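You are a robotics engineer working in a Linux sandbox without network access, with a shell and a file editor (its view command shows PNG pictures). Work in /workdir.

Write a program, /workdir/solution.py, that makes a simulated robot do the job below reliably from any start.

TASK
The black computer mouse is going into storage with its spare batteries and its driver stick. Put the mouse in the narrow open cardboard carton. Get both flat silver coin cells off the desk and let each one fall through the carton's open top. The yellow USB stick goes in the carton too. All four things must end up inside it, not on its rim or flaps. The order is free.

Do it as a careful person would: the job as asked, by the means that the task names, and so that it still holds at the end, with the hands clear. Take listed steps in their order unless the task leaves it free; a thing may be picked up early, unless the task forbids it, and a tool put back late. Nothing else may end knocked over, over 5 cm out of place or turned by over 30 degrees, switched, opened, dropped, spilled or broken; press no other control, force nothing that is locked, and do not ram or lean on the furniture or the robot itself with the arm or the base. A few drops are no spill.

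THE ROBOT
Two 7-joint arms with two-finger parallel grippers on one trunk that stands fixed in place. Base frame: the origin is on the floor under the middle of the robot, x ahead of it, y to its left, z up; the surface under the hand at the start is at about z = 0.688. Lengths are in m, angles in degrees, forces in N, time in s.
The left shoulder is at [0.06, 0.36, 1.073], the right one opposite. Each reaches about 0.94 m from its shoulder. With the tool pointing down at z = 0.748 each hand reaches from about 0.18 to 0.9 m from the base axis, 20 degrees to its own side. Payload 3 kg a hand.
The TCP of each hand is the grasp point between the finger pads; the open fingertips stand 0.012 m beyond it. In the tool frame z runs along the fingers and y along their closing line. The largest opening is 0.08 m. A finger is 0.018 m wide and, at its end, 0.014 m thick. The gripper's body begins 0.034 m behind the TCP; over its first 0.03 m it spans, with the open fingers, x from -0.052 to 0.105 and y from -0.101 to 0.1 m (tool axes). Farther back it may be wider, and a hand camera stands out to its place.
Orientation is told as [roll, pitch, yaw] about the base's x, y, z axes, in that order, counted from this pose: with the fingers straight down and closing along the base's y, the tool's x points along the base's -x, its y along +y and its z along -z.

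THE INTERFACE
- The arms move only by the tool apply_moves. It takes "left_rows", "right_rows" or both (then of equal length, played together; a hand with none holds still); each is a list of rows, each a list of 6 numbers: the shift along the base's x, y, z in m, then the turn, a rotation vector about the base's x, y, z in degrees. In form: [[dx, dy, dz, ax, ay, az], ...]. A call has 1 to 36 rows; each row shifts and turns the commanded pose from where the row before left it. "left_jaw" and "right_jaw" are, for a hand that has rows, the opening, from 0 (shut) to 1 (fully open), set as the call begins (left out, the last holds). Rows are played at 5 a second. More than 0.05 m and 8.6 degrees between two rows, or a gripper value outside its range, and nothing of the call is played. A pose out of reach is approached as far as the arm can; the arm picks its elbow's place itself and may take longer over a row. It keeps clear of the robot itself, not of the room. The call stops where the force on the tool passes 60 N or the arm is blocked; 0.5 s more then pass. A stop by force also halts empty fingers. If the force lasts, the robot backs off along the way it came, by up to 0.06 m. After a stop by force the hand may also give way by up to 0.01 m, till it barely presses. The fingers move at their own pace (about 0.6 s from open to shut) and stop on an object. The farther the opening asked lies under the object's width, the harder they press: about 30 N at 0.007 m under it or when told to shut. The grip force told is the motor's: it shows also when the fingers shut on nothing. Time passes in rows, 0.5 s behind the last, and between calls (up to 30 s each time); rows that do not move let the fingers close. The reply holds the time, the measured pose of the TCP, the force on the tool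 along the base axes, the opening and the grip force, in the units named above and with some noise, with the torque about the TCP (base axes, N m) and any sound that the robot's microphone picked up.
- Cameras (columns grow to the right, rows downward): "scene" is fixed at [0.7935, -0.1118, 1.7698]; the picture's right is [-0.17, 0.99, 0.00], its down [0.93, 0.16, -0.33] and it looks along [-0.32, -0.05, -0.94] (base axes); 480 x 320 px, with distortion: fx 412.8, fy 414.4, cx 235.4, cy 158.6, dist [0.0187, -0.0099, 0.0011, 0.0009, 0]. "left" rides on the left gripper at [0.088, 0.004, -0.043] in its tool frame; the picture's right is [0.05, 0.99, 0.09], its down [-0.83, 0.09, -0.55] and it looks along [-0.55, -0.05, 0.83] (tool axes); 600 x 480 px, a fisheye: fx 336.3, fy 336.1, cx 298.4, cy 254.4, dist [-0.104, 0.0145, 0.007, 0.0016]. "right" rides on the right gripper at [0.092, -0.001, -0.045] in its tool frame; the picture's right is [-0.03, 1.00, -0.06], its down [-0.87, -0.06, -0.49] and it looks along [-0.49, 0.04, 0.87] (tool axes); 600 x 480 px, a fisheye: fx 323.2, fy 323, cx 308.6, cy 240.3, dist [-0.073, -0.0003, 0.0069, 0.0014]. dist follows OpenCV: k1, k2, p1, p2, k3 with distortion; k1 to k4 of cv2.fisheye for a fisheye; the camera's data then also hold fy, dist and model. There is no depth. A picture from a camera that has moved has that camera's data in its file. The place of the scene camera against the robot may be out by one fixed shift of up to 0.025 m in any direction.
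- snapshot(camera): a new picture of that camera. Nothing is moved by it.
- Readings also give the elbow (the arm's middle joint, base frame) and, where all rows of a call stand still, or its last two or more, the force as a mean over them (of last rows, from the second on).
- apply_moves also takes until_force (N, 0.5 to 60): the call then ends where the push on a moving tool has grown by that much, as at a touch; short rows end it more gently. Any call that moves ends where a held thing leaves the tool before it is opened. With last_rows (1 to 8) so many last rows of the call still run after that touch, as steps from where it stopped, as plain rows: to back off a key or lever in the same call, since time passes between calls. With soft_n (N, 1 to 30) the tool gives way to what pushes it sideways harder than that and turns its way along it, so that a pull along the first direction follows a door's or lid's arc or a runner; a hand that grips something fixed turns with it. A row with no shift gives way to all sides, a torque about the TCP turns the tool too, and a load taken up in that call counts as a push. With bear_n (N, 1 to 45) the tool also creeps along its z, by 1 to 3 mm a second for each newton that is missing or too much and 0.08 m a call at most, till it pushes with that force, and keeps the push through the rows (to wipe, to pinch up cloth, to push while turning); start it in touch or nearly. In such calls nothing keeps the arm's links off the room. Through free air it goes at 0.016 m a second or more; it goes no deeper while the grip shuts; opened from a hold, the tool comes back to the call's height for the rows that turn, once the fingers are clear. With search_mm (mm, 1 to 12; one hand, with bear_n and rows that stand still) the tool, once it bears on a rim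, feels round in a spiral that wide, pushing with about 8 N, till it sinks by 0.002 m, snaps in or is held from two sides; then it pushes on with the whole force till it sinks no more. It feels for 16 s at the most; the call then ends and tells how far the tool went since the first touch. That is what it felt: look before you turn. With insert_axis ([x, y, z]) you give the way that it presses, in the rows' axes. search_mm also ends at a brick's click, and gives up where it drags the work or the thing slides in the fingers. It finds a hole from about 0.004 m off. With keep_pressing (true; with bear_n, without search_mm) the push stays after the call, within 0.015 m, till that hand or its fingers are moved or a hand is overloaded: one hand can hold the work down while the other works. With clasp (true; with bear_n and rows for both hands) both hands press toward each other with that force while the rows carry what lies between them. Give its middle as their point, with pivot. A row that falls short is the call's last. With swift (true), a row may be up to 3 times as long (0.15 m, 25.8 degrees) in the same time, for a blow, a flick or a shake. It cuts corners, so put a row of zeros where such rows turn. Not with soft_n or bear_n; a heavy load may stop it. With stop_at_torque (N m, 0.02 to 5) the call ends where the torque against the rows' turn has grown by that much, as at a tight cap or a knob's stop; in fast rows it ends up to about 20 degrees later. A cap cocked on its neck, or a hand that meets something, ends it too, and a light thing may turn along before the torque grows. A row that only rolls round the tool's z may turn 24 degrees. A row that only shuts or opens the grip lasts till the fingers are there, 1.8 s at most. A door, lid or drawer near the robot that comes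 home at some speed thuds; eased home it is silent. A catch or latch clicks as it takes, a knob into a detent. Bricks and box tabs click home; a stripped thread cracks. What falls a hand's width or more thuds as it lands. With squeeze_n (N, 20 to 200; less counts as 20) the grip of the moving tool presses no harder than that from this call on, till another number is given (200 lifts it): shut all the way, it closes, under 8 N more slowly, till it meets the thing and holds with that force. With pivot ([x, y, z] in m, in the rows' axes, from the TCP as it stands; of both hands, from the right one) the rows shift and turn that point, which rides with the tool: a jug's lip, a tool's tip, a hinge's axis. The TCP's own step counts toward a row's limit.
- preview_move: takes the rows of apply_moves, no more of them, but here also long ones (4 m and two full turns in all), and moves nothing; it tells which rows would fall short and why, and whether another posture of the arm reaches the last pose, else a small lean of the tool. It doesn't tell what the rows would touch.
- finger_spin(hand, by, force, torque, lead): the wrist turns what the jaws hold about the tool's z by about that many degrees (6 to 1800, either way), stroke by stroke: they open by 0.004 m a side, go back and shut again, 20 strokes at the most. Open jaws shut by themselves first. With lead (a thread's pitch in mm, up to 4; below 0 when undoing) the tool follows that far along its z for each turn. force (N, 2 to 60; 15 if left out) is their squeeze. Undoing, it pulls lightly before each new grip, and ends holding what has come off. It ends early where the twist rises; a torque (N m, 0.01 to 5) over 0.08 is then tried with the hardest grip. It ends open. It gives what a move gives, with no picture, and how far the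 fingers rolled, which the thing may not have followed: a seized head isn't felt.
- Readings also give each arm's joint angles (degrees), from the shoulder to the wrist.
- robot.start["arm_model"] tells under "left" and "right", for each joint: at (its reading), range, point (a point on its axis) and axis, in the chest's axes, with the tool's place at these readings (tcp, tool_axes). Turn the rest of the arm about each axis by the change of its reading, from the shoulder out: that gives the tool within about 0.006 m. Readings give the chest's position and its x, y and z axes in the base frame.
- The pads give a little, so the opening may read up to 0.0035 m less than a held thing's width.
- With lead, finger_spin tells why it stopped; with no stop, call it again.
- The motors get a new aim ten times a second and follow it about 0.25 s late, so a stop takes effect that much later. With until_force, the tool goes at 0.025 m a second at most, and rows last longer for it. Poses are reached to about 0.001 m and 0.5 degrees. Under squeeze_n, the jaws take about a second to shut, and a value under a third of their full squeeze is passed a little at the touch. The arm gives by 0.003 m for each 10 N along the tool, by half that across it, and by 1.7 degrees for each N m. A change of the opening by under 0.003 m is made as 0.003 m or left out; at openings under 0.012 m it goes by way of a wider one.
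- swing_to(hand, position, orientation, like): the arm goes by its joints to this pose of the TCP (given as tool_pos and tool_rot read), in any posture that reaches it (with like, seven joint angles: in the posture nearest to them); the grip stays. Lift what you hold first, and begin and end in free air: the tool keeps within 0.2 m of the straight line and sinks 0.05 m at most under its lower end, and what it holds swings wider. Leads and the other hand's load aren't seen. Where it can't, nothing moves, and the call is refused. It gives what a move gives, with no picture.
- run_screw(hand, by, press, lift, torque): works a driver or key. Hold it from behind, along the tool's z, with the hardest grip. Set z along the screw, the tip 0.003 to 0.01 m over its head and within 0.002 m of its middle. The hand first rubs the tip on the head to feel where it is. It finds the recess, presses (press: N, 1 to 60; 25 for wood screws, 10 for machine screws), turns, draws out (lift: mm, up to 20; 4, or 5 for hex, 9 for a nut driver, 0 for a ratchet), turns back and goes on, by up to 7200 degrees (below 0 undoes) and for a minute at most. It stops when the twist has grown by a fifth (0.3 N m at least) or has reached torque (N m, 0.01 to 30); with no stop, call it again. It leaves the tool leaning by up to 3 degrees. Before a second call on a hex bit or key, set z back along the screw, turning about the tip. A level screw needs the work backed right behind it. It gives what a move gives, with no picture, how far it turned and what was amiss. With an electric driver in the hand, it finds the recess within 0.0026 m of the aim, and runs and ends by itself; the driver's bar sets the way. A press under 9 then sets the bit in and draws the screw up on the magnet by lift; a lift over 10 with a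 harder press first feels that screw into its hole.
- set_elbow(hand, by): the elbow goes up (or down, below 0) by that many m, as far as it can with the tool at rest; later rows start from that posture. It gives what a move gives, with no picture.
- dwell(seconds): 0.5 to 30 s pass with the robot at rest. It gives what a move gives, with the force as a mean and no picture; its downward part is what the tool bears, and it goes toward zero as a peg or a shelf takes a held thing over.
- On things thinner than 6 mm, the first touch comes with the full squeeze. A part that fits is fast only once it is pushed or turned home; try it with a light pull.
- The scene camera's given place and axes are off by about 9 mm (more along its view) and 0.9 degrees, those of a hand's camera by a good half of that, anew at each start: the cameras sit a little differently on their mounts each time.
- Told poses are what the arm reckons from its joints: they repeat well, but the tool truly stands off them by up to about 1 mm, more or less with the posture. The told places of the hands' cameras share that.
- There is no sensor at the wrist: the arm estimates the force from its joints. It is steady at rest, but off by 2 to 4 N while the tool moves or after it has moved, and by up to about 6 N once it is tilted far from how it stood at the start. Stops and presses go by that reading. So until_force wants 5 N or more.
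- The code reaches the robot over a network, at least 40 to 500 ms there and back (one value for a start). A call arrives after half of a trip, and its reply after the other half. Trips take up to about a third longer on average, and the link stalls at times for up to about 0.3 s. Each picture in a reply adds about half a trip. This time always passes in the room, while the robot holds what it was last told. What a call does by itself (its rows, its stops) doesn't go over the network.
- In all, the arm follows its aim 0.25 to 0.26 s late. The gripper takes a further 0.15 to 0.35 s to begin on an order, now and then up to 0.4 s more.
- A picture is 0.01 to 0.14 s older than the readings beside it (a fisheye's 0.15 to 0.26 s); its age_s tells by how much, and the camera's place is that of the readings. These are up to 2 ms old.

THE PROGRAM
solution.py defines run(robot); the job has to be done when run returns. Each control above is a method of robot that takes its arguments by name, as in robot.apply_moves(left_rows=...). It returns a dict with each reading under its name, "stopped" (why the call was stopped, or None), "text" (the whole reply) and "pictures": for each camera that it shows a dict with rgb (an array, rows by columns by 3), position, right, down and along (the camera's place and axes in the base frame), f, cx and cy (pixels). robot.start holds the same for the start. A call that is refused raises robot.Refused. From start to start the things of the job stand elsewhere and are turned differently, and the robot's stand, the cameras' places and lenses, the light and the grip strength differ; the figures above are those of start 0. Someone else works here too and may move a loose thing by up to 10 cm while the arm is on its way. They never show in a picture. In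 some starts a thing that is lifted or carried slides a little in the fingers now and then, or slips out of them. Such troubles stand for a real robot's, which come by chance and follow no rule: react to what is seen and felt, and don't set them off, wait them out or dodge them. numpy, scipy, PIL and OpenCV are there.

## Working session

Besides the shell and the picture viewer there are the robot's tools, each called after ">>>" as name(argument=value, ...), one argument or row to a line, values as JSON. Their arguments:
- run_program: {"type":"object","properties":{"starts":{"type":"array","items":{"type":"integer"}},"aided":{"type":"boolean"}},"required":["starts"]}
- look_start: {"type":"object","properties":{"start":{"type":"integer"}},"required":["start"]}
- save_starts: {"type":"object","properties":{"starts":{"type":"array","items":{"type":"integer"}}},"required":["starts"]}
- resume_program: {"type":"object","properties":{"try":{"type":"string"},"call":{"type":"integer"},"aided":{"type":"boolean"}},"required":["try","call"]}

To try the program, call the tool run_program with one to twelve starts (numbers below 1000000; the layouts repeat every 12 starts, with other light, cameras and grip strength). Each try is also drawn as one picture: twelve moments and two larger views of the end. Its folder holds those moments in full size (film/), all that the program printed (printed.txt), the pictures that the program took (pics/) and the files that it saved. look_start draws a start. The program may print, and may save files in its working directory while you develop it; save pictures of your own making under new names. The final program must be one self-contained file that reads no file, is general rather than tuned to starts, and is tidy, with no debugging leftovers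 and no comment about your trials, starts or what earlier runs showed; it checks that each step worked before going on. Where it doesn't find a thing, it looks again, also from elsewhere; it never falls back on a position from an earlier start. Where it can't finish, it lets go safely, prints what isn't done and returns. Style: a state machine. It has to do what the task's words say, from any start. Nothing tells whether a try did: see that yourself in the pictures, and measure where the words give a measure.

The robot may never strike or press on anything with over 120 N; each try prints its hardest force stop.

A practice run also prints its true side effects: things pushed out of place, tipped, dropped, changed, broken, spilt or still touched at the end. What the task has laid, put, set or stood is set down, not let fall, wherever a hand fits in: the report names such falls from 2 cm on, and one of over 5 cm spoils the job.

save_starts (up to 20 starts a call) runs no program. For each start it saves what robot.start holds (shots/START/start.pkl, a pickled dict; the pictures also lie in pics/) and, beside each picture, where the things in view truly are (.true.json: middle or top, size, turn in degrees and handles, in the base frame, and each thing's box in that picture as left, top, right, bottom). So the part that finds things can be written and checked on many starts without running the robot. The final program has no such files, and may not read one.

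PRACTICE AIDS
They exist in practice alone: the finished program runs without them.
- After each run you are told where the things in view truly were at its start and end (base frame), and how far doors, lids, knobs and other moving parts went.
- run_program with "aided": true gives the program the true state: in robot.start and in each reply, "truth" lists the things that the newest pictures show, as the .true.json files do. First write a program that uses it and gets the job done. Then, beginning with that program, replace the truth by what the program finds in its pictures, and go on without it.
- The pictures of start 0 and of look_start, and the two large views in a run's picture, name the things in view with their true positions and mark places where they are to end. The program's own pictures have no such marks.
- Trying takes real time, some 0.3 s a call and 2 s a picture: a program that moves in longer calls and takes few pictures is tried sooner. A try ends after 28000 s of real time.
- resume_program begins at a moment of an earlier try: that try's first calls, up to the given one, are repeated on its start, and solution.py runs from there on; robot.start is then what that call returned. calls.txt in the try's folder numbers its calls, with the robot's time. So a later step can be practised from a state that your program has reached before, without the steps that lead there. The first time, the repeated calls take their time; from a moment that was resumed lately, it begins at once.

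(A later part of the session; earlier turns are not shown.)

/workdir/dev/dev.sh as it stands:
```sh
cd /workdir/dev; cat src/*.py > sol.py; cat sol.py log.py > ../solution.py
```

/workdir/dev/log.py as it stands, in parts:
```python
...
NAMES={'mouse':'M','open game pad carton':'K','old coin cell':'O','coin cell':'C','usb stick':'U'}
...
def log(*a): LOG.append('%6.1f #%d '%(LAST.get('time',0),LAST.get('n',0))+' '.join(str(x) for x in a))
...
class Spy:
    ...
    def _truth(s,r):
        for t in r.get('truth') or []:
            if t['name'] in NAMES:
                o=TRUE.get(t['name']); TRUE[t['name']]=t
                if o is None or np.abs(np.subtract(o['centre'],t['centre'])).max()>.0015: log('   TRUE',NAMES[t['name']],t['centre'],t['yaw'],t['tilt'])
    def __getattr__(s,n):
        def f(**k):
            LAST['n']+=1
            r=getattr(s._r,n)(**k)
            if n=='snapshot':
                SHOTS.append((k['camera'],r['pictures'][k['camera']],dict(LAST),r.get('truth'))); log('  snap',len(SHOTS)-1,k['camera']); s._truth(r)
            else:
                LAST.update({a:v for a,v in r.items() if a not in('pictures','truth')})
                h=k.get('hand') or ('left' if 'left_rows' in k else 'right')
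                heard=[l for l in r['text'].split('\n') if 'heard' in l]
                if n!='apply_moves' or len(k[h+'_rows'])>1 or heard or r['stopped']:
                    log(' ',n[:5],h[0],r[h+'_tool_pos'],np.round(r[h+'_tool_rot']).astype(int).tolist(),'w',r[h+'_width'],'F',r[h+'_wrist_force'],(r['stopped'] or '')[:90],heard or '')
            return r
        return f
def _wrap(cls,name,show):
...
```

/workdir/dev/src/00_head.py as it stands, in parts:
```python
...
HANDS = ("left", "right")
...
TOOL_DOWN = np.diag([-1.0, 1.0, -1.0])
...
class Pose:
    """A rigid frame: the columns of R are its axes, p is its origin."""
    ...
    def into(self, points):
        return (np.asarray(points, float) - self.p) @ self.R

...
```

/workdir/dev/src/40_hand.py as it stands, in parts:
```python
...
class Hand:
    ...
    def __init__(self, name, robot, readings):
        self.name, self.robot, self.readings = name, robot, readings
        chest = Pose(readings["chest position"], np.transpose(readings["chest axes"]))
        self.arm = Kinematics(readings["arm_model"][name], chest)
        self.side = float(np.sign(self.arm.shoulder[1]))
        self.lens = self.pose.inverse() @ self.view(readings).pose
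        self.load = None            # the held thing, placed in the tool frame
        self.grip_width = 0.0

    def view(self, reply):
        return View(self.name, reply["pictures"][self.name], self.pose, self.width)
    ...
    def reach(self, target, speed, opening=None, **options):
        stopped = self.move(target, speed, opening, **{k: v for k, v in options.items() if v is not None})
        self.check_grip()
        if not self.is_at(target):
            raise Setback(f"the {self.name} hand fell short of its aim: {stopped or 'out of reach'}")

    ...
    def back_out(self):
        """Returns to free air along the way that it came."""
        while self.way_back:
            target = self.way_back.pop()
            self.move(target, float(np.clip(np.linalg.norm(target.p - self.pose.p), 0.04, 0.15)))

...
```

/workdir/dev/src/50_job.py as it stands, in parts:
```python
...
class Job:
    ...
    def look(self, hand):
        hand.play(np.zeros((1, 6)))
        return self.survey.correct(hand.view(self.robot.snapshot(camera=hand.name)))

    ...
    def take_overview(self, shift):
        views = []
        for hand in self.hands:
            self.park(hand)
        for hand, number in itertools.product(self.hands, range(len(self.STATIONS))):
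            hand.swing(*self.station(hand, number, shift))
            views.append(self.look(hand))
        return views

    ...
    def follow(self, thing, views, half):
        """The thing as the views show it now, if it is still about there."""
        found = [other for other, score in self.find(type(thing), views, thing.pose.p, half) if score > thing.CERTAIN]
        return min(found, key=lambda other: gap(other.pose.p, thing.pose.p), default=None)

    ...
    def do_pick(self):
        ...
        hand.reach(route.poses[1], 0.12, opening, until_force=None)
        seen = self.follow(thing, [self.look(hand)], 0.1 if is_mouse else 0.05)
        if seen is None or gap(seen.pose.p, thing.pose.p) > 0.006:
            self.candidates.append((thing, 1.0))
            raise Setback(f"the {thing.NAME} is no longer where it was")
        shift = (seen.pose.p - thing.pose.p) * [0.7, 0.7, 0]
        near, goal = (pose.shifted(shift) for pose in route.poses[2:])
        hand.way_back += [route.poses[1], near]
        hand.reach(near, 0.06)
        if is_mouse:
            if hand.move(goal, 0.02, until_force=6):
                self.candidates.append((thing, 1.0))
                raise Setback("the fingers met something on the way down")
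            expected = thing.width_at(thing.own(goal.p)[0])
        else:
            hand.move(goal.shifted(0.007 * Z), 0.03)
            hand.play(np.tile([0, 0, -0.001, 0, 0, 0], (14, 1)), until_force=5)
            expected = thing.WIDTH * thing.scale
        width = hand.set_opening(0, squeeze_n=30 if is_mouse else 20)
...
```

```bash
cd /workdir && grep -v snap runs/007_start0/log.txt | sed -n '14,200p' | cut -c1-170; wc -l dev/sol.py
```

```text
  25.5 #18   swing r [0.5501, -0.22, 1.1754] [0, 22, 0] w 0.08 F [-0.3, -0.5, 0.6]  
  29.2 #21   swing r [0.5302, -0.0398, 1.1747] [0, 4, -35] w 0.08 F [1.3, -0.9, -1.3]  
  33.0 #24   swing r [0.4195, -0.4001, 1.1751] [0, 0, -10] w 0.08 F [2.3, -0.6, -0.5]  
  34.0 #26 == do_search
  34.0 #26    > find ('USB stick', [([0.583, -0.0244], 38, 0.72)]) 1.0s
  34.0 #26    > find ('coin cell', [([0.497, 0.099], 0, 0.87), ([0.569, 0.117], 0, 0.84), ([0.781, -0.242], 0, 0.56), ([0.73, 0.572], 0, 0.52)]) 1.8s
  34.0 #26    > find ('mouse', [([0.5157, -0.5394], 2, 0.75), ([0.689, -0.0116], 84, 0.59), ([0.5418, -0.4053], -85, 0.56), ([0.5586, -0.6909], -69, 0.55)]) 3.3s
  34.0 #26 == do_choose
  65.2 #27   swing l [0.577, -0.033, 0.9589] [0, 5, 0] w 0.08 F [0.1, 0.0, -0.2]  
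  69.5 #30   swing l [0.6898, -0.0815, 0.9386] [0, 20, 30] w 0.08 F [-1.2, -1.2, -0.6]  
  70.5 #32    > find ('USB stick', [([0.5827, -0.0252], 37, 0.86)]) 0.0s
  70.5 #32 == do_pick
  70.5 #32    > plan (2, '[0.583, -0.025, 0.704][0, 0, 37]', [36, 25, 0, 103, 0, 51, 73]) 0.0s
  74.0 #33   swing l [0.5824, -0.0252, 0.9392] [0, 0, 37] w 0.08 F [0.2, -0.8, -0.8]  
  76.8 #34   apply l [0.5824, -0.0253, 0.7935] [0, 0, 37] w 0.0305 F [-1.7, -0.9, 0.3]  
  77.7 #36    > find ('USB stick', [([0.5831, -0.0246], 37, 0.92)]) 0.0s
  80.5 #37   apply l [0.5829, -0.0247, 0.7334] [0, 0, 37] w 0.0305 F [-0.6, -0.6, 0.4]  
  82.7 #38   apply l [0.583, -0.0248, 0.7111] [0, 0, 37] w 0.0305 F [0.5, -2.9, 1.1]  
  85.3 #39   apply l [0.5826, -0.0246, 0.7033] [0, 0, 37] w 0.0306 F [0.4, -2.7, 1.0] stopped in row 9 (left hand): the force on the tool changed by as much as was asked;
  88.1 #40   apply l [0.5826, -0.0246, 0.7033] [0, 0, 37] w 0.0162 F [0.2, -2.6, 0.8]  
  90.3 #41   apply l [0.5838, -0.0243, 0.7335] [0, 0, 37] w 0.0162 F [-0.8, -2.1, -1.9]  
  92.6 #42   apply l [0.5823, -0.0251, 0.7936] [0, 0, 37] w 0.0162 F [0.9, -1.2, -2.3]  
  95.0 #43   apply l [0.5828, -0.0253, 0.9388] [0, 0, 37] w 0.0162 F [0.5, -0.3, -1.4]  
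  95.0 #43 == do_release
  95.0 #43    > plan (172, '[0.671, 0.124, 0.833][-43, -6, 9]', [16, 23, 0, 114, 68, 38, -31]) 2.7s
 101.1 #44   swing l [0.6708, 0.1243, 0.9301] [-42, -6, 10] w 0.0162 F [-0.6, -3.5, -1.0]  
 102.1 #46    TRUE U [0.665, 0.117, 0.923] -86.0 84
 102.1 #46 PRINT carton support 0.6755849
 107.9 #47   apply l [0.6705, 0.1243, 0.8321] [-43, -6, 10] w 0.0162 F [-1.2, -1.8, -0.4]  
 110.1 #48   apply l [0.6705, 0.1243, 0.8321] [-43, -6, 10] w 0.0252 F [-1.2, -1.7, -0.4]  ['heard: thud']
 112.4 #49   apply l [0.6721, 0.1239, 0.9303] [-43, -6, 9] w 0.0252 F [0.1, -1.0, -2.1]  
 113.4 #51    TRUE U [0.676, 0.092, 0.698] 85.0 90
 113.4 #51 == do_choose
 116.3 #52   swing l [0.5132, 0.1601, 0.9386] [0, 20, 0] w 0.0252 F [2.1, -0.2, -0.3]  
 120.4 #55   swing l [0.5118, 0.0844, 0.9594] [0, 5, 60] w 0.0252 F [-0.1, 0.9, -1.1]  
 121.4 #57    > find ('coin cell', [([0.57, 0.117], 0, 0.9), ([0.497, 0.099], 0, 0.9)]) 0.0s
 121.4 #57 == do_pick
 121.4 #57    > plan (0, '[0.497, 0.099, 0.704][0, 0, 0]', [31, 4, 0, 135, 0, 41, 31]) 0.1s
 124.2 #58   swing l [0.4964, 0.0994, 0.9394] [0, 0, 0] w 0.0252 F [-0.6, -1.4, 0.1]  
 127.0 #59   apply l [0.4977, 0.0985, 0.7937] [0, 0, 0] w 0.0332 F [-0.6, -0.4, 0.0]  
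 128.0 #61    > find ('coin cell', [([0.498, 0.098], 0, 0.92)]) 0.0s
 131.0 #62   apply l [0.4973, 0.0981, 0.7331] [0, 0, 0] w 0.0332 F [0.2, -0.7, 1.0]  
 133.2 #63   apply l [0.4976, 0.0986, 0.7113] [0, 0, 0] w 0.0332 F [0.9, -0.9, 0.6]  
 136.0 #64   apply l [0.4971, 0.0989, 0.7033] [0, 0, 0] w 0.0331 F [-0.1, -1.0, 1.3] stopped in row 10 (left hand): the force on the tool changed by as much as was asked;
 138.8 #65   apply l [0.4971, 0.0988, 0.7034] [0, 0, 0] w 0.0172 F [-0.1, -1.1, 1.2]  
 140.9 #66   apply l [0.4978, 0.0981, 0.7335] [0, 0, 0] w 0.0172 F [-0.6, -1.6, -1.9]  
 143.3 #67   apply l [0.4967, 0.0994, 0.7935] [0, 0, 0] w 0.0172 F [0.0, -0.1, -0.9]  
 145.7 #68   apply l [0.4971, 0.0988, 0.9392] [0, 0, 0] w 0.0172 F [-0.4, -2.4, -0.3]  
 145.7 #68 == do_release
 145.7 #68    > plan (142, '[0.673, 0.123, 0.813][0, 10, 88]', [19, 27, 0, 104, 14, 47, 98]) 2.0s
 150.2 #69   swing l [0.6727, 0.123, 0.9278] [0, 11, 88] w 0.0172 F [-0.8, -0.5, 0.3]  
 151.2 #71    TRUE O [0.672, 0.12, 0.917] 91.0 10
 151.2 #71 PRINT carton support 0.7657775
 157.6 #72   apply l [0.6725, 0.1229, 0.8129] [0, 11, 88] w 0.0172 F [-0.4, -1.1, 0.0]  
 160.0 #73   apply l [0.6725, 0.1229, 0.813] [0, 11, 88] w 0.0262 F [-0.4, -1.1, 0.1]  ['heard: thud']
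 162.4 #74   apply l [0.6722, 0.1228, 0.928] [0, 10, 88] w 0.0262 F [0.0, -1.0, -0.6]  
 163.4 #76    TRUE O [0.672, 0.125, 0.696] 91.0 0
 163.4 #76 == do_choose
 166.9 #77   swing l [0.5939, 0.1829, 0.9397] [0, 20, 0] w 0.0262 F [1.3, -0.3, -1.2]  
 170.9 #80   swing l [0.5753, 0.107, 0.9596] [0, 5, 60] w 0.0262 F [0.2, -0.3, -1.8]  
 171.9 #82    > find ('coin cell', [([0.57, 0.117], 0, 0.94)]) 0.1s
 171.9 #82 == do_pick
 171.9 #82    > plan (69, '[0.57, 0.117, 0.706][0, -28, 0]', [113, 26, -76, 144, 41, 10, 4]) 2.1s
 178.0 #83   swing l [0.5278, 0.1171, 0.9396] [0, -28, 0] w 0.0262 F [-1.8, -3.2, -0.3]  
 180.8 #84   apply l [0.5279, 0.1168, 0.7854] [0, -28, 0] w 0.0332 F [-2.1, -1.3, 0.1]  
 181.8 #86    > find ('coin cell', [([0.572, 0.117], 0, 0.94)]) 0.0s
 184.8 #87   apply l [0.558, 0.1176, 0.7331] [0, -28, 0] w 0.0332 F [-0.7, -1.7, -0.3]  
 186.9 #88   apply l [0.5714, 0.1171, 0.7129] [0, -28, 0] w 0.0332 F [-2.4, -2.4, 1.0]  
 189.8 #89   apply l [0.5706, 0.1169, 0.706] [0, -28, 0] w 0.0332 F [-1.8, -2.7, 0.6] stopped in row 10 (left hand): the force on the tool changed by as much as was asked
 192.9 #90   apply l [0.5716, 0.1172, 0.7061] [0, -28, 0] w 0.0 F [-1.3, -2.6, -0.7]  
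 195.3 #91   apply l [0.5716, 0.1172, 0.7062] [0, -28, 0] w 0.033 F [-1.1, -2.7, -0.7]  
 195.3 #91 PRINT pick: the fingers missed the coin cell
 195.3 #91 == do_recover
 197.5 #92   apply l [0.5571, 0.1172, 0.7326] [0, -28, 0] w 0.033 F [-0.5, -2.5, -0.2]  
 199.9 #93   apply l [0.5284, 0.117, 0.786] [0, -28, 0] w 0.033 F [-1.6, -2.2, -0.6]  
 202.5 #94   apply l [0.528, 0.1167, 0.9394] [0, -28, 0] w 0.033 F [-0.8, -1.4, 0.2]  
 202.5 #94 desk 0.6912962866189526 carton [0.6732 0.1105 0.7892] 177.95642896137142 1.0143476000060772 cpu 37.57722353
1478 dev/sol.py
```

```bash
cd /workdir/dev && python3 - <<'E'
s=open('src/40_hand.py').read()
s=s.replace('''        self.grip_width = 0.0
''','''        self.grip_width = 0.0
        self.way_back = []          # poses that lead back to free air, the nearest last
''')
open('src/40_hand.py','w').write(s)
s=open('src/50_job.py').read()
s=s.replace('''        hand.reach(near, 0.06)
''','''        hand.reach(near, 0.06)
        self.follow(thing, [self.look(hand)], 0.1 if is_mouse else 0.05)
''').replace('''        for hand in self.hands:
            hand.back_out()
''','''        for hand in self.hands:
            hand.back_out()
        if self.hand: self.look(self.hand)
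''')
open('src/50_job.py','w').write(s)
s=open('log.py').read()
s=s.replace('''                o=TRUE.get(t['name']); TRUE[t['name']]=t
                if o is None or np.abs(np.subtract(o['centre'],t['centre'])).max()>.0015: log('   TRUE',NAMES[t['name']],t['centre'],t['yaw'],t['tilt'])
''','''                c=np.array(t['centre']); rel=[c]+[Pose(LAST[h+'_tool_pos'],Rotation.from_euler('xyz',LAST[h+'_tool_rot'],degrees=True).as_matrix()@TOOL_DOWN).into(c) for h in HANDS]
                o=TRUE.get(t['name']); TRUE[t['name']]=rel
                near=[i for i in (1,2) if np.linalg.norm(rel[i])<.07]
                if o is None or min(np.abs(o[i]-rel[i]).max() for i in [0]+near)>.0016: log('   TRUE',NAMES[t['name']],t['centre'],t['yaw'],t['tilt'],*[(HANDS[i-1],np.round(o[i]*1e3) if o else '',np.round(rel[i]*1e3)) for i in near])
''').replace('''heard or '')
            return r''','''heard or '')
                s._truth(r)
            return r''')
open('log.py','w').write(s)
E
sh dev.sh
```

```text
(no output)
```

>>> run_program(
  starts=[1,2,7,8],
  aided=true,
)

```text
start 1: the program ran to its end; ended at 182 s after 116 calls; force stops 0; side effects: none; picture: runs/008_start1/film.png
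truly, at the start (base frame, m): mouse middle [0.485, -0.579, 0.747], turned -89.0 degrees; open game pad carton middle [0.602, 0.093, 0.829], turned 165.0 degrees; old coin cell middle [0.504, 0.111, 0.729], turned 103.0 degrees; coin cell middle [0.485, -0.042, 0.729], turned -95.0 degrees; usb stick middle [0.578, -0.049, 0.732], turned -61.0 degrees; monitor screen middle [0.811, -0.508, 0.971], turned to -0.0 degrees (shut -4.0, open 16.0); tester remote middle [0.595, 0.255, 0.742], turned -123.0 degrees; battery tester test button middle [0.702, 0.274, 0.749], slid to -0.0 (shut 0.0, open 0.002)
truly, at the end (base frame, m): mouse middle [0.485, -0.579, 0.747], turned -89.0 degrees; open game pad carton middle [0.602, 0.093, 0.829], turned 165.0 degrees; old coin cell middle [0.535, 0.518, 0.726], turned 117.0 degrees; coin cell middle [0.485, -0.042, 0.729], turned -95.0 degrees; microphone gain knob middle [0.401, -0.699, 0.95], turned to 0.0 degrees (shut 0.0, open 240.0); microphone middle [0.401, -0.694, 0.905], turned to -0.0 degrees (shut -20.0, open 30.0); microphone light button middle [0.365, -0.729, 0.901], slid to -0.0 (shut 0.0, open 0.002); front keyboard menu key middle [0.496, -0.396, 0.754], slid to -0.0 (shut 0.0, open 0.003); front keyboard right control key middle [0.497, -0.419, 0.754], slid to -0.0 (shut 0.0, open 0.003); front keyboard function key middle [0.496, -0.373, 0.754], slid to -0.0 (shut 0.0, open 0.003); front keyboard left arrow key middle [0.497, -0.445, 0.754], slid to -0.0 (shut 0.0, open 0.003); front keyboard right alt key middle [0.496, -0.35, 0.754], slid to -0.0 (shut 0.0, open 0.003); front keyboard right shift key middle [0.515, -0.405, 0.754], slid to -0.0 (shut 0.0, open 0.003)
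truly, parts that move: monitor screen turns from -4 (shut) to 16 (open) degrees: -0 at the start, -0 to -0 on the way, -0 at the end; battery tester test button slides from 0 (shut) to 2 (open) mm: -0 at the start, -0 to -0 on the way, -0 at the end; microphone gain knob turns from 0 (shut) to 240 (open) degrees: 0 at the start, 0 to 0 on the way, 0 at the end; microphone turns from -20 (shut) to 30 (open) degrees: -0 at the start, -0 to -0 on the way, -0 at the end; front keyboard menu key slides from 0 (shut) to 3 (open) mm: -0 at the start, -0 to -0 on the way, -0 at the end; front keyboard right control key slides from 0 (shut) to 3 (open) mm: -0 at the start, -0 to -0 on the way, -0 at the end; front keyboard function key slides from 0 (shut) to 3 (open) mm: -0 at the start, -0 to -0 on the way, -0 at the end; front keyboard left arrow key slides from 0 (shut) to 3 (open) mm: -0 at the start, -0 to -0 on the way, -0 at the end
carton support 0.7441808
release: swing_to was refused: it found no way there; nothing moved
release: swing_to was refused: it found no way there; nothing moved
release: swing_to was refused: it found no way there; nothing moved
release: swing_to was refused: it found no way there; nothing moved
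release: swing_to was refused: it found no way there; nothing moved
release: swing_to was refused: it found no way there; nothing moved
release: swing_to was refused: it found no way there; nothing moved
finish: swing_to was refused: it found no way there; nothing moved
finish: swing_to was refused: it found no way there; nothing moved
finish: swing_to was refused: it found no way there; nothing moved
finish: swing_to was refused: it found no way there; nothing moved
finish: swing_to was refused: it found no way there; nothing moved
finish: swing_to was refused: it found no way there; nothing moved
finish: swing_to was refused: it found no way there; nothing moved
finish: swing_to was refused: it found no way there; nothing moved
finish: swing_to was refused: it found no way there; nothing moved
finish: swing_to was refused: it found no way there; nothing moved
finish: swing_to was refused: it found no way there; nothing moved
finish: swing_to was refused: it found no way there; nothing moved
finish: swing_to was refused: it found no way there; nothing moved
finish: swing_to was refused: it found no way there; nothing moved
finish: swing_to was refused: it found no way there; nothing moved
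finish: swing_to was refused: it found no way there; nothing moved
finish: swing_to was refused: it found no way there; nothing moved
finish: swing_to was refused: it found no way there; nothing moved
finish: swing_to was refused: it found no way there; nothing moved
finish: swing_to was refused: it found no way there; nothing moved
finish: swing_to was refused: it found no way there; nothing moved
finish: the coin cell slipped out of the fingers
left out: {'USB stick': 0, 'coin cell': 2, 'mouse': 1}

start 2: the program ran to its end; ended at 450 s after 309 calls; force stops 0; side effects: none; picture: runs/008_start2/film.png
truly, at the start (base frame, m): mouse middle [0.676, -0.359, 0.818], turned -78.0 degrees; open game pad carton middle [0.798, 0.316, 0.908], turned 127.0 degrees; old coin cell middle [0.704, 0.246, 0.799], turned -166.0 degrees; coin cell middle [0.561, 0.3, 0.799], turned -136.0 degrees; usb stick middle [0.661, 0.241, 0.802], turned -157.0 degrees
truly, at the end (base frame, m): mouse middle [0.676, -0.359, 0.818], turned -78.0 degrees; open game pad carton middle [0.798, 0.316, 0.908], turned 127.0 degrees; old coin cell middle [0.704, 0.246, 0.799], turned -166.0 degrees; coin cell middle [0.561, 0.3, 0.799], turned -136.0 degrees; usb stick middle [0.661, 0.241, 0.802], turned -157.0 degrees; microphone gain knob middle [0.611, -0.505, 1.041], turned to 0.0 degrees (shut 0.0, open 240.0); microphone middle [0.61, -0.5, 0.991], turned to -0.1 degrees (shut -20.0, open 30.0); microphone light button middle [0.579, -0.546, 0.988], slid to -0.0 (shut 0.0, open 0.002); microphone mute button middle [0.584, -0.562, 0.991], slid to -0.0 (shut 0.0, open 0.002)
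truly, parts that move: microphone gain knob turns from 0 (shut) to 240 (open) degrees: 0 at the start, 0 to 0 on the way, 0 at the end; microphone turns from -20 (shut) to 30 (open) degrees: -0.1 at the start, -0.1 to -0.1 on the way, -0.1 at the end; microphone light button slides from 0 (shut) to 2 (open) mm: -0 at the start, -0 to -0 on the way, -0 at the end; microphone mute button slides from 0 (shut) to 2 (open) mm: -0 at the start, -0 to -0 on the way, -0 at the end; front keyboard system key slides from 0 (shut) to 4 (open) mm: -0 at the start, -0 to -0 on the way, -0 at the end; front keyboard left alt key slides from 0 (shut) to 4 (open) mm: -0 at the start, -0 to -0 on the way, -0 at the end; front keyboard left control key slides from 0 (shut) to 4 (open) mm: -0 at the start, -0 to -0 on the way, -0 at the end; front keyboard z key slides from 0 (shut) to 4 (open) mm: -0 at the start, -0 to -0 on the way, -0 at the end
pick: the left hand finds no free way to the USB stick
pick: the left hand finds no free way to the USB stick
pick: the left hand finds no free way to the USB stick
pick: the left hand finds no free way to the USB stick
pick: the left hand finds no free way to the USB stick
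pick: the left hand finds no free way to the USB stick
pick: the left hand finds no free way to the USB stick
left out: {'USB stick': 1, 'coin cell': 2, 'mouse': 1}

start 7: the program ran to its end; ended at 119 s after 65 calls; force stops 0; side effects: saves stick is still touched; picture: runs/008_start7/film.png
truly, at the start (base frame, m): mouse middle [0.599, -0.653, 0.797], turned -82.0 degrees; open game pad carton middle [0.867, -0.008, 0.883], turned -14.0 degrees; old coin cell middle [0.608, 0.098, 0.778], turned -44.0 degrees; coin cell middle [0.632, -0.012, 0.778], turned 10.0 degrees; usb stick middle [0.646, -0.072, 0.781], turned 2.0 degrees; front keyboard left alt key middle [0.566, -0.262, 0.804], slid to -0.0 (shut 0.0, open 0.004); front keyboard space key middle [0.575, -0.335, 0.805], slid to -0.0 (shut 0.0, open 0.004); front keyboard system key middle [0.563, -0.237, 0.804], slid to -0.0 (shut 0.0, open 0.004); front keyboard c key middle [0.589, -0.291, 0.804], slid to -0.0 (shut 0.0, open 0.004); front keyboard x key middle [0.587, -0.271, 0.804], slid to -0.0 (shut 0.0, open 0.004); front keyboard v key middle [0.592, -0.311, 0.804], slid to -0.0 (shut 0.0, open 0.004); front keyboard z key middle [0.584, -0.252, 0.804], slid to -0.0 (shut 0.0, open 0.004); front keyboard b key middle [0.594, -0.33, 0.804], slid to -0.0 (shut 0.0, open 0.004); front keyboard left control key middle [0.559, -0.213, 0.804], slid to -0.0 (shut 0.0, open 0.004); front keyboard n key middle [0.596, -0.35, 0.804], slid to -0.0 (shut 0.0, open 0.004); front keyboard left shift key middle [0.58, -0.22, 0.804], slid to -0.0 (shut 0.0, open 0.004)
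truly, at the end (base frame, m): mouse middle [0.599, -0.653, 0.797], turned -82.0 degrees; open game pad carton middle [0.867, -0.008, 0.883], turned -14.0 degrees; old coin cell middle [0.608, 0.098, 0.778], turned -44.0 degrees; coin cell middle [0.632, -0.012, 0.778], turned 10.0 degrees; usb stick middle [0.428, 0.4, 1.236], turned 100.0 degrees
truly, parts that move: front keyboard left alt key slides from 0 (shut) to 4 (open) mm: -0 at the start, -0 to -0 on the way, -0 at the end; front keyboard space key slides from 0 (shut) to 4 (open) mm: -0 at the start, -0 to -0 on the way, -0 at the end; front keyboard system key slides from 0 (shut) to 4 (open) mm: -0 at the start, -0 to -0 on the way, -0 at the end; front keyboard c key slides from 0 (shut) to 4 (open) mm: -0 at the start, -0 to -0 on the way, -0 at the end; front keyboard x key slides from 0 (shut) to 4 (open) mm: -0 at the start, -0 to -0 on the way, -0 at the end; front keyboard v key slides from 0 (shut) to 4 (open) mm: -0 at the start, -0 to -0 on the way, -0 at the end; front keyboard z key slides from 0 (shut) to 4 (open) mm: -0 at the start, -0 to -0 on the way, -0 at the end; front keyboard b key slides from 0 (shut) to 4 (open) mm: -0 at the start, -0 to -0 on the way, -0 at the end
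release: swing_to was refused: it found no way there; nothing moved
release: swing_to was refused: it found no way there; nothing moved
release: swing_to was refused: it found no way there; nothing moved
release: swing_to was refused: it found no way there; nothing moved
release: swing_to was refused: it found no way there; nothing moved
release: swing_to was refused: it found no way there; nothing moved
release: swing_to was refused: it found no way there; nothing moved
left out: {'USB stick': 1, 'coin cell': 2, 'mouse': 1}

start 8: the program ran to its end; ended at 778 s after 475 calls; force stops 0; side effects: none; picture: runs/008_start8/film.png
truly, at the start (base frame, m): mouse middle [0.515, -0.578, 0.779], turned -87.0 degrees; open game pad carton middle [0.55, 0.141, 0.866], turned 65.0 degrees; old coin cell middle [0.679, 0.056, 0.76], turned -157.0 degrees; coin cell middle [0.699, 0.026, 0.76], turned -179.0 degrees; usb stick middle [0.601, -0.018, 0.763], turned 159.0 degrees; monitor screen middle [0.859, -0.494, 1.017], turned to -0.1 degrees (shut -4.0, open 16.0); front keyboard seven key middle [0.597, -0.271, 0.786], slid to -0.0 (shut 0.0, open 0.004); front keyboard six key middle [0.596, -0.251, 0.786], slid to -0.0 (shut 0.0, open 0.004); front keyboard y key middle [0.577, -0.262, 0.786], slid to -0.0 (shut 0.0, open 0.004); front keyboard u key middle [0.577, -0.281, 0.786], slid to -0.0 (shut 0.0, open 0.004); front keyboard f five key middle [0.616, -0.26, 0.787], slid to -0.0 (shut 0.0, open 0.004); front keyboard eight key middle [0.597, -0.29, 0.786], slid to -0.0 (shut 0.0, open 0.004); front keyboard f six key middle [0.617, -0.28, 0.787], slid to -0.0 (shut 0.0, open 0.004); front keyboard t key middle [0.576, -0.242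, 0.786], slid to -0.0 (shut 0.0, open 0.004); front keyboard five key middle [0.595, -0.231, 0.786], slid to -0.0 (shut 0.0, open 0.004); front keyboard h key middle [0.557, -0.267, 0.786], slid to -0.0 (shut 0.0, open 0.004)
truly, at the end (base frame, m): mouse middle [0.515, -0.578, 0.779], turned -87.0 degrees; open game pad carton middle [0.55, 0.141, 0.866], turned 65.0 degrees; usb stick middle [0.553, 0.142, 0.767], turned 140.0 degrees; microphone gain knob middle [0.43, -0.707, 0.994], turned to 0.0 degrees (shut 0.0, open 240.0); microphone middle [0.43, -0.702, 0.946], turned to -0.1 degrees (shut -20.0, open 30.0)
truly, parts that move: monitor screen turns from -4 (shut) to 16 (open) degrees: -0.1 at the start, -0.1 to -0.1 on the way, -0.1 at the end; front keyboard seven key slides from 0 (shut) to 4 (open) mm: -0 at the start, -0 to -0 on the way, -0 at the end; front keyboard six key slides from 0 (shut) to 4 (open) mm: -0 at the start, -0 to -0 on the way, -0 at the end; front keyboard y key slides from 0 (shut) to 4 (open) mm: -0 at the start, -0 to -0 on the way, -0 at the end; front keyboard u key slides from 0 (shut) to 4 (open) mm: -0 at the start, -0 to -0 on the way, -0 at the end; front keyboard f five key slides from 0 (shut) to 4 (open) mm: -0 at the start, -0 to -0 on the way, -0 at the end; front keyboard eight key slides from 0 (shut) to 4 (open) mm: -0 at the start, -0 to -0 on the way, -0 at the end; front keyboard f six key slides from 0 (shut) to 4 (open) mm: -0 at the start, -0 to -0 on the way, -0 at the end
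carton support 0.5984073
carton support 0.73511064
pick: the coin cell slipped out of the fingers
choose: no coin cell is to be seen
carton support 0.7101273
choose: no mouse is to be seen
choose: no mouse is to be seen
choose: no mouse is to be seen
choose: no mouse is to be seen
pick: the mouse is no longer where it was
left out: {'USB stick': 0, 'coin cell': 0, 'mouse': 1}
```

```bash
cd /workdir && echo S1; grep -v snap runs/008_start1/log.txt | grep -n -m1 -B16 refused | cut -c1-150;  grep -v snap runs/008_start1/log.txt | grep -v -e refused -e == -e plan| tail -12 | cut -c1-190; echo S7; grep -v snap runs/008_start7/log.txt | grep -m1 -B4 refused | cut -c1-150; echo S8;  grep -v snap runs/008_start8/log.txt | grep -m1 -B9 -A5 slipped | cut -c1-190;  grep -e "TRUE [COM]" -e "find ('mouse" runs/008_start8/log.txt | cut -c1-150 | tail -32
```

```text
S1
52- 119.3 #60    > plan (104, '[0.503, 0.111, 0.743][0, -31, -15]', [-77, 47, 106, 152, -90, 48, 78]) 1.5s
53- 123.8 #61   swing l [0.4198, 0.4, 1.1928] [0, 0, 10] w 0.0256 F [-0.2, -0.2, -0.3]  
54- 128.8 #62   swing l [0.4577, 0.1227, 0.9852] [0, -31, -15] w 0.0256 F [0.3, -0.4, -0.9]  
55- 131.5 #63   apply l [0.4581, 0.1238, 0.8204] [0, -31, -15] w 0.0336 F [-1.1, 0.8, 1.0]  
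56- 132.3 #65    > find ('coin cell', [([0.503, 0.111], 0, 0.95)]) 0.0s
57- 135.0 #66   apply l [0.4881, 0.115, 0.7685] [0, -31, -15] w 0.0336 F [-0.2, -0.8, 0.2]  
58- 135.8 #68    > find ('coin cell', [([0.504, 0.11], 0, 0.67)]) 0.0s
59- 138.1 #69   apply l [0.5021, 0.1113, 0.7506] [0, -31, -15] w 0.0336 F [0.8, -0.5, 0.7]  
60- 140.7 #70   apply l [0.5022, 0.1111, 0.7425] [0, -31, -15] w 0.0336 F [1.0, -0.4, 0.8] stopped in row 10 (left hand): the force on the tool change
61- 143.5 #71   apply l [0.5022, 0.1112, 0.7425] [0, -31, -15] w 0.0178 F [1.0, -0.3, 0.7]  
62- 143.5 #71    TRUE O [0.506, 0.11, 0.73] 92.0 1 ('left', array([ 5.,  0., 13.]), array([ 3., -0., 13.]))
63- 145.6 #72   apply l [0.4882, 0.1152, 0.7691] [0, -31, -15] w 0.0178 F [-0.1, 0.2, 0.0]  
64- 147.8 #73   apply l [0.4578, 0.1228, 0.82] [0, -31, -15] w 0.0178 F [0.5, 0.4, 0.3]  
65- 150.3 #74   apply l [0.4576, 0.1233, 0.9853] [0, -31, -15] w 0.0178 F [0.0, 1.0, -1.0]  
66- 150.3 #74 == do_release
67- 150.3 #74    > plan (151, '[0.606, 0.106, 0.859][-9, -30, -75]', [19, 13, 0, 119, 43, 47, -89]) 2.2s
68: 150.3 #75 PRINT release: swing_to was refused: it found no way there; nothing moved
 143.5 #71   apply l [0.5022, 0.1112, 0.7425] [0, -31, -15] w 0.0178 F [1.0, -0.3, 0.7]  
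 143.5 #71    TRUE O [0.506, 0.11, 0.73] 92.0 1 ('left', array([ 5.,  0., 13.]), array([ 3., -0., 13.]))
 145.6 #72   apply l [0.4882, 0.1152, 0.7691] [0, -31, -15] w 0.0178 F [-0.1, 0.2, 0.0]  
 147.8 #73   apply l [0.4578, 0.1228, 0.82] [0, -31, -15] w 0.0178 F [0.5, 0.4, 0.3]  
 150.3 #74   apply l [0.4576, 0.1233, 0.9853] [0, -31, -15] w 0.0178 F [0.0, 1.0, -1.0]  
 180.5 #115   swing l [0.4754, 0.3526, 1.1307] [-1, -5, 12] w 0.0054 F [-0.3, 1.3, 0.7] stopped (left hand): the held thing left the tool; the commanded pose is now the measured  ['heard: th
 180.5 #115    TRUE O [0.477, 0.41, 0.745] 137.0 68
 180.5 #115 PRINT finish: the coin cell slipped out of the fingers
 181.7 #116   swing l [0.4199, 0.4, 1.1922] [0, 0, 10] w 0.0 F [0.1, 0.8, -0.2]  
 181.7 #116    TRUE O [0.535, 0.518, 0.726] 117.0 0
 181.7 #116 PRINT left out: {'USB stick': 0, 'coin cell': 2, 'mouse': 1}
 181.7 #116 desk 0.7280380154677496 carton [0.6017 0.0934 0.8302] 164.5873363172187 1.0638025620300924 cpu 50.928887183
S7
  90.2 #44   apply l [0.6457, -0.064, 0.8803] [0, 0, -90] w 0.0181 F [0.4, 0.8, -1.3]  
  92.6 #45   apply l [0.6446, -0.0635, 1.0479] [0, 0, -90] w 0.0181 F [-1.1, -0.3, -1.6]  
  92.6 #45 == do_release
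  92.6 #45    > plan (222, '[0.858, -0.015, 0.952][-49, 28, 136]', [31, 58, 0, 45, -56, 54, -154]) 2.5s
  92.6 #46 PRINT release: swing_to was refused: it found no way there; nothing moved
S8
 189.5 #91   apply l [0.7011, 0.0271, 0.8008] [0, 0, 0] w 0.0351 F [-0.7, -0.7, 1.7]  
 190.4 #93    > find ('coin cell', [([0.702, 0.027], 0, 0.95)]) 0.0s
 192.9 #94   apply l [0.7011, 0.0268, 0.7773] [0, 0, 0] w 0.0351 F [-0.2, -1.3, 2.0]  
 195.8 #95   apply l [0.7008, 0.0269, 0.7705] [0, 0, 0] w 0.0351 F [-0.4, -2.2, 2.9] stopped in row 11 (left hand): the force on the tool changed by as much as was asked; the  
 198.7 #96   apply l [0.7008, 0.0269, 0.7707] [0, 0, 0] w 0.0192 F [-0.2, -2.4, 2.3]  
 200.8 #97   apply l [0.7008, 0.0266, 0.8001] [0, 0, 0] w 0.0192 F [0.4, -1.4, -0.1]  
 202.4 #98   apply l [0.7001, 0.0263, 0.8473] [0, 0, 0] w 0.0153 F [-2.1, -1.8, -1.4] stopped in row 5 (left hand): the held thing left the tool; the commanded pose is now the  
 202.4 #98    TRUE C [0.699, 0.026, 0.76] -125.0 0
 205.1 #99   apply l [0.6999, 0.0266, 1.0281] [0, 0, 0] w 0.0 F [-0.6, -0.8, 0.9]  
 205.1 #99 PRINT pick: the coin cell slipped out of the fingers
 205.1 #99 == do_recover
 206.0 #101 == do_choose
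 211.8 #102   swing l [0.6462, -0.2297, 1.0441] [0, 20, 150] w 0.0 F [1.3, -0.2, 1.2]  
 214.4 #105   swing l [0.7182, -0.1195, 1.0539] [0, 20, 150] w 0.0 F [-2.1, -0.9, 2.3]  
 215.3 #107    > find ('coin cell', []) 0.0s
   0.0 #0    TRUE M [0.515, -0.578, 0.779] -87.0 0
   0.0 #0    TRUE O [0.679, 0.056, 0.76] -157.0 0
   0.0 #0    TRUE C [0.699, 0.026, 0.76] -179.0 0
  31.4 #26    > find ('mouse', [([0.5137, -0.5793], 1, 0.74), ([0.9437, 0.4355], -171, 0.57), ([0.5613, -0.7477], -63, 0.55), ([0.756, 0.322], -7, 0.5
 161.2 #77    TRUE O [0.564, 0.114, 0.764] -50.0 0
 202.4 #98    TRUE C [0.699, 0.026, 0.76] -125.0 0
 270.8 #146    > find ('mouse', [([0.5165, -0.58], 1, 0.72), ([0.5605, -0.7477], -63, 0.59), ([0.9442, 0.4357], -168, 0.57)]) 3.5s
 327.7 #167    TRUE C [0.56, 0.135, 1.008] 27.0 21 ('left', array([ 0., -1., 10.]), array([-1.,  1., 10.]))
 337.6 #171    TRUE C [0.576, 0.131, 0.764] 80.0 180
 363.6 #190    > find ('mouse', [([0.5168, -0.5787], 0, 0.64), ([0.5026, -0.4147], 90, 0.56), ([0.6768, -0.4587], 179, 0.5)]) 2.1s
 383.3 #205    > find ('mouse', [([0.5139, -0.5769], 4, 0.55)]) 1.7s
 383.3 #205    > find ('mouse', []) 0.0s
 437.4 #244    > find ('mouse', [([0.516, -0.5798], 0, 0.76), ([0.9377, 0.4347], -172, 0.54), ([0.5622, -0.7499], -61, 0.54)]) 3.2s
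 462.1 #260    > find ('mouse', [([0.5168, -0.5785], 0, 0.63), ([0.5024, -0.4141], 90, 0.56)]) 2.3s
 462.1 #260    > find ('mouse', []) 0.0s
 482.1 #275    > find ('mouse', [([0.5144, -0.5784], 2, 0.56)]) 1.8s
 537.0 #314    > find ('mouse', [([0.5169, -0.5799], 0, 0.73), ([0.5629, -0.7482], -56, 0.53)]) 3.3s
 562.0 #330    > find ('mouse', [([0.5169, -0.5787], 0, 0.63), ([0.5026, -0.4155], -97, 0.59), ([0.6703, -0.459], 1, 0.53)]) 2.3s
 583.2 #345    > find ('mouse', [([0.5137, -0.5794], 3, 0.55)]) 1.8s
 638.0 #384    > find ('mouse', [([0.516, -0.5798], -1, 0.75), ([0.5635, -0.7483], -56, 0.57)]) 3.6s
 662.8 #400    > find ('mouse', [([0.5165, -0.5786], 0, 0.64), ([0.5021, -0.4144], 90, 0.59), ([0.6708, -0.4587], 1, 0.52)]) 2.1s
 683.9 #415    > find ('mouse', [([0.5141, -0.5783], 1, 0.56), ([0.5395, -0.7416], -140, 0.52)]) 1.8s
 739.3 #454    > find ('mouse', [([0.5182, -0.581], 168, 0.71), ([0.5608, -0.7482], -65, 0.58), ([0.9432, 0.4359], -171, 0.53)]) 3.1s
 762.6 #470    > find ('mouse', [([0.5168, -0.5787], 0, 0.65), ([0.5024, -0.4152], -96, 0.57)]) 1.9s
 774.3 #474    > find ('mouse', []) 0.1s
```

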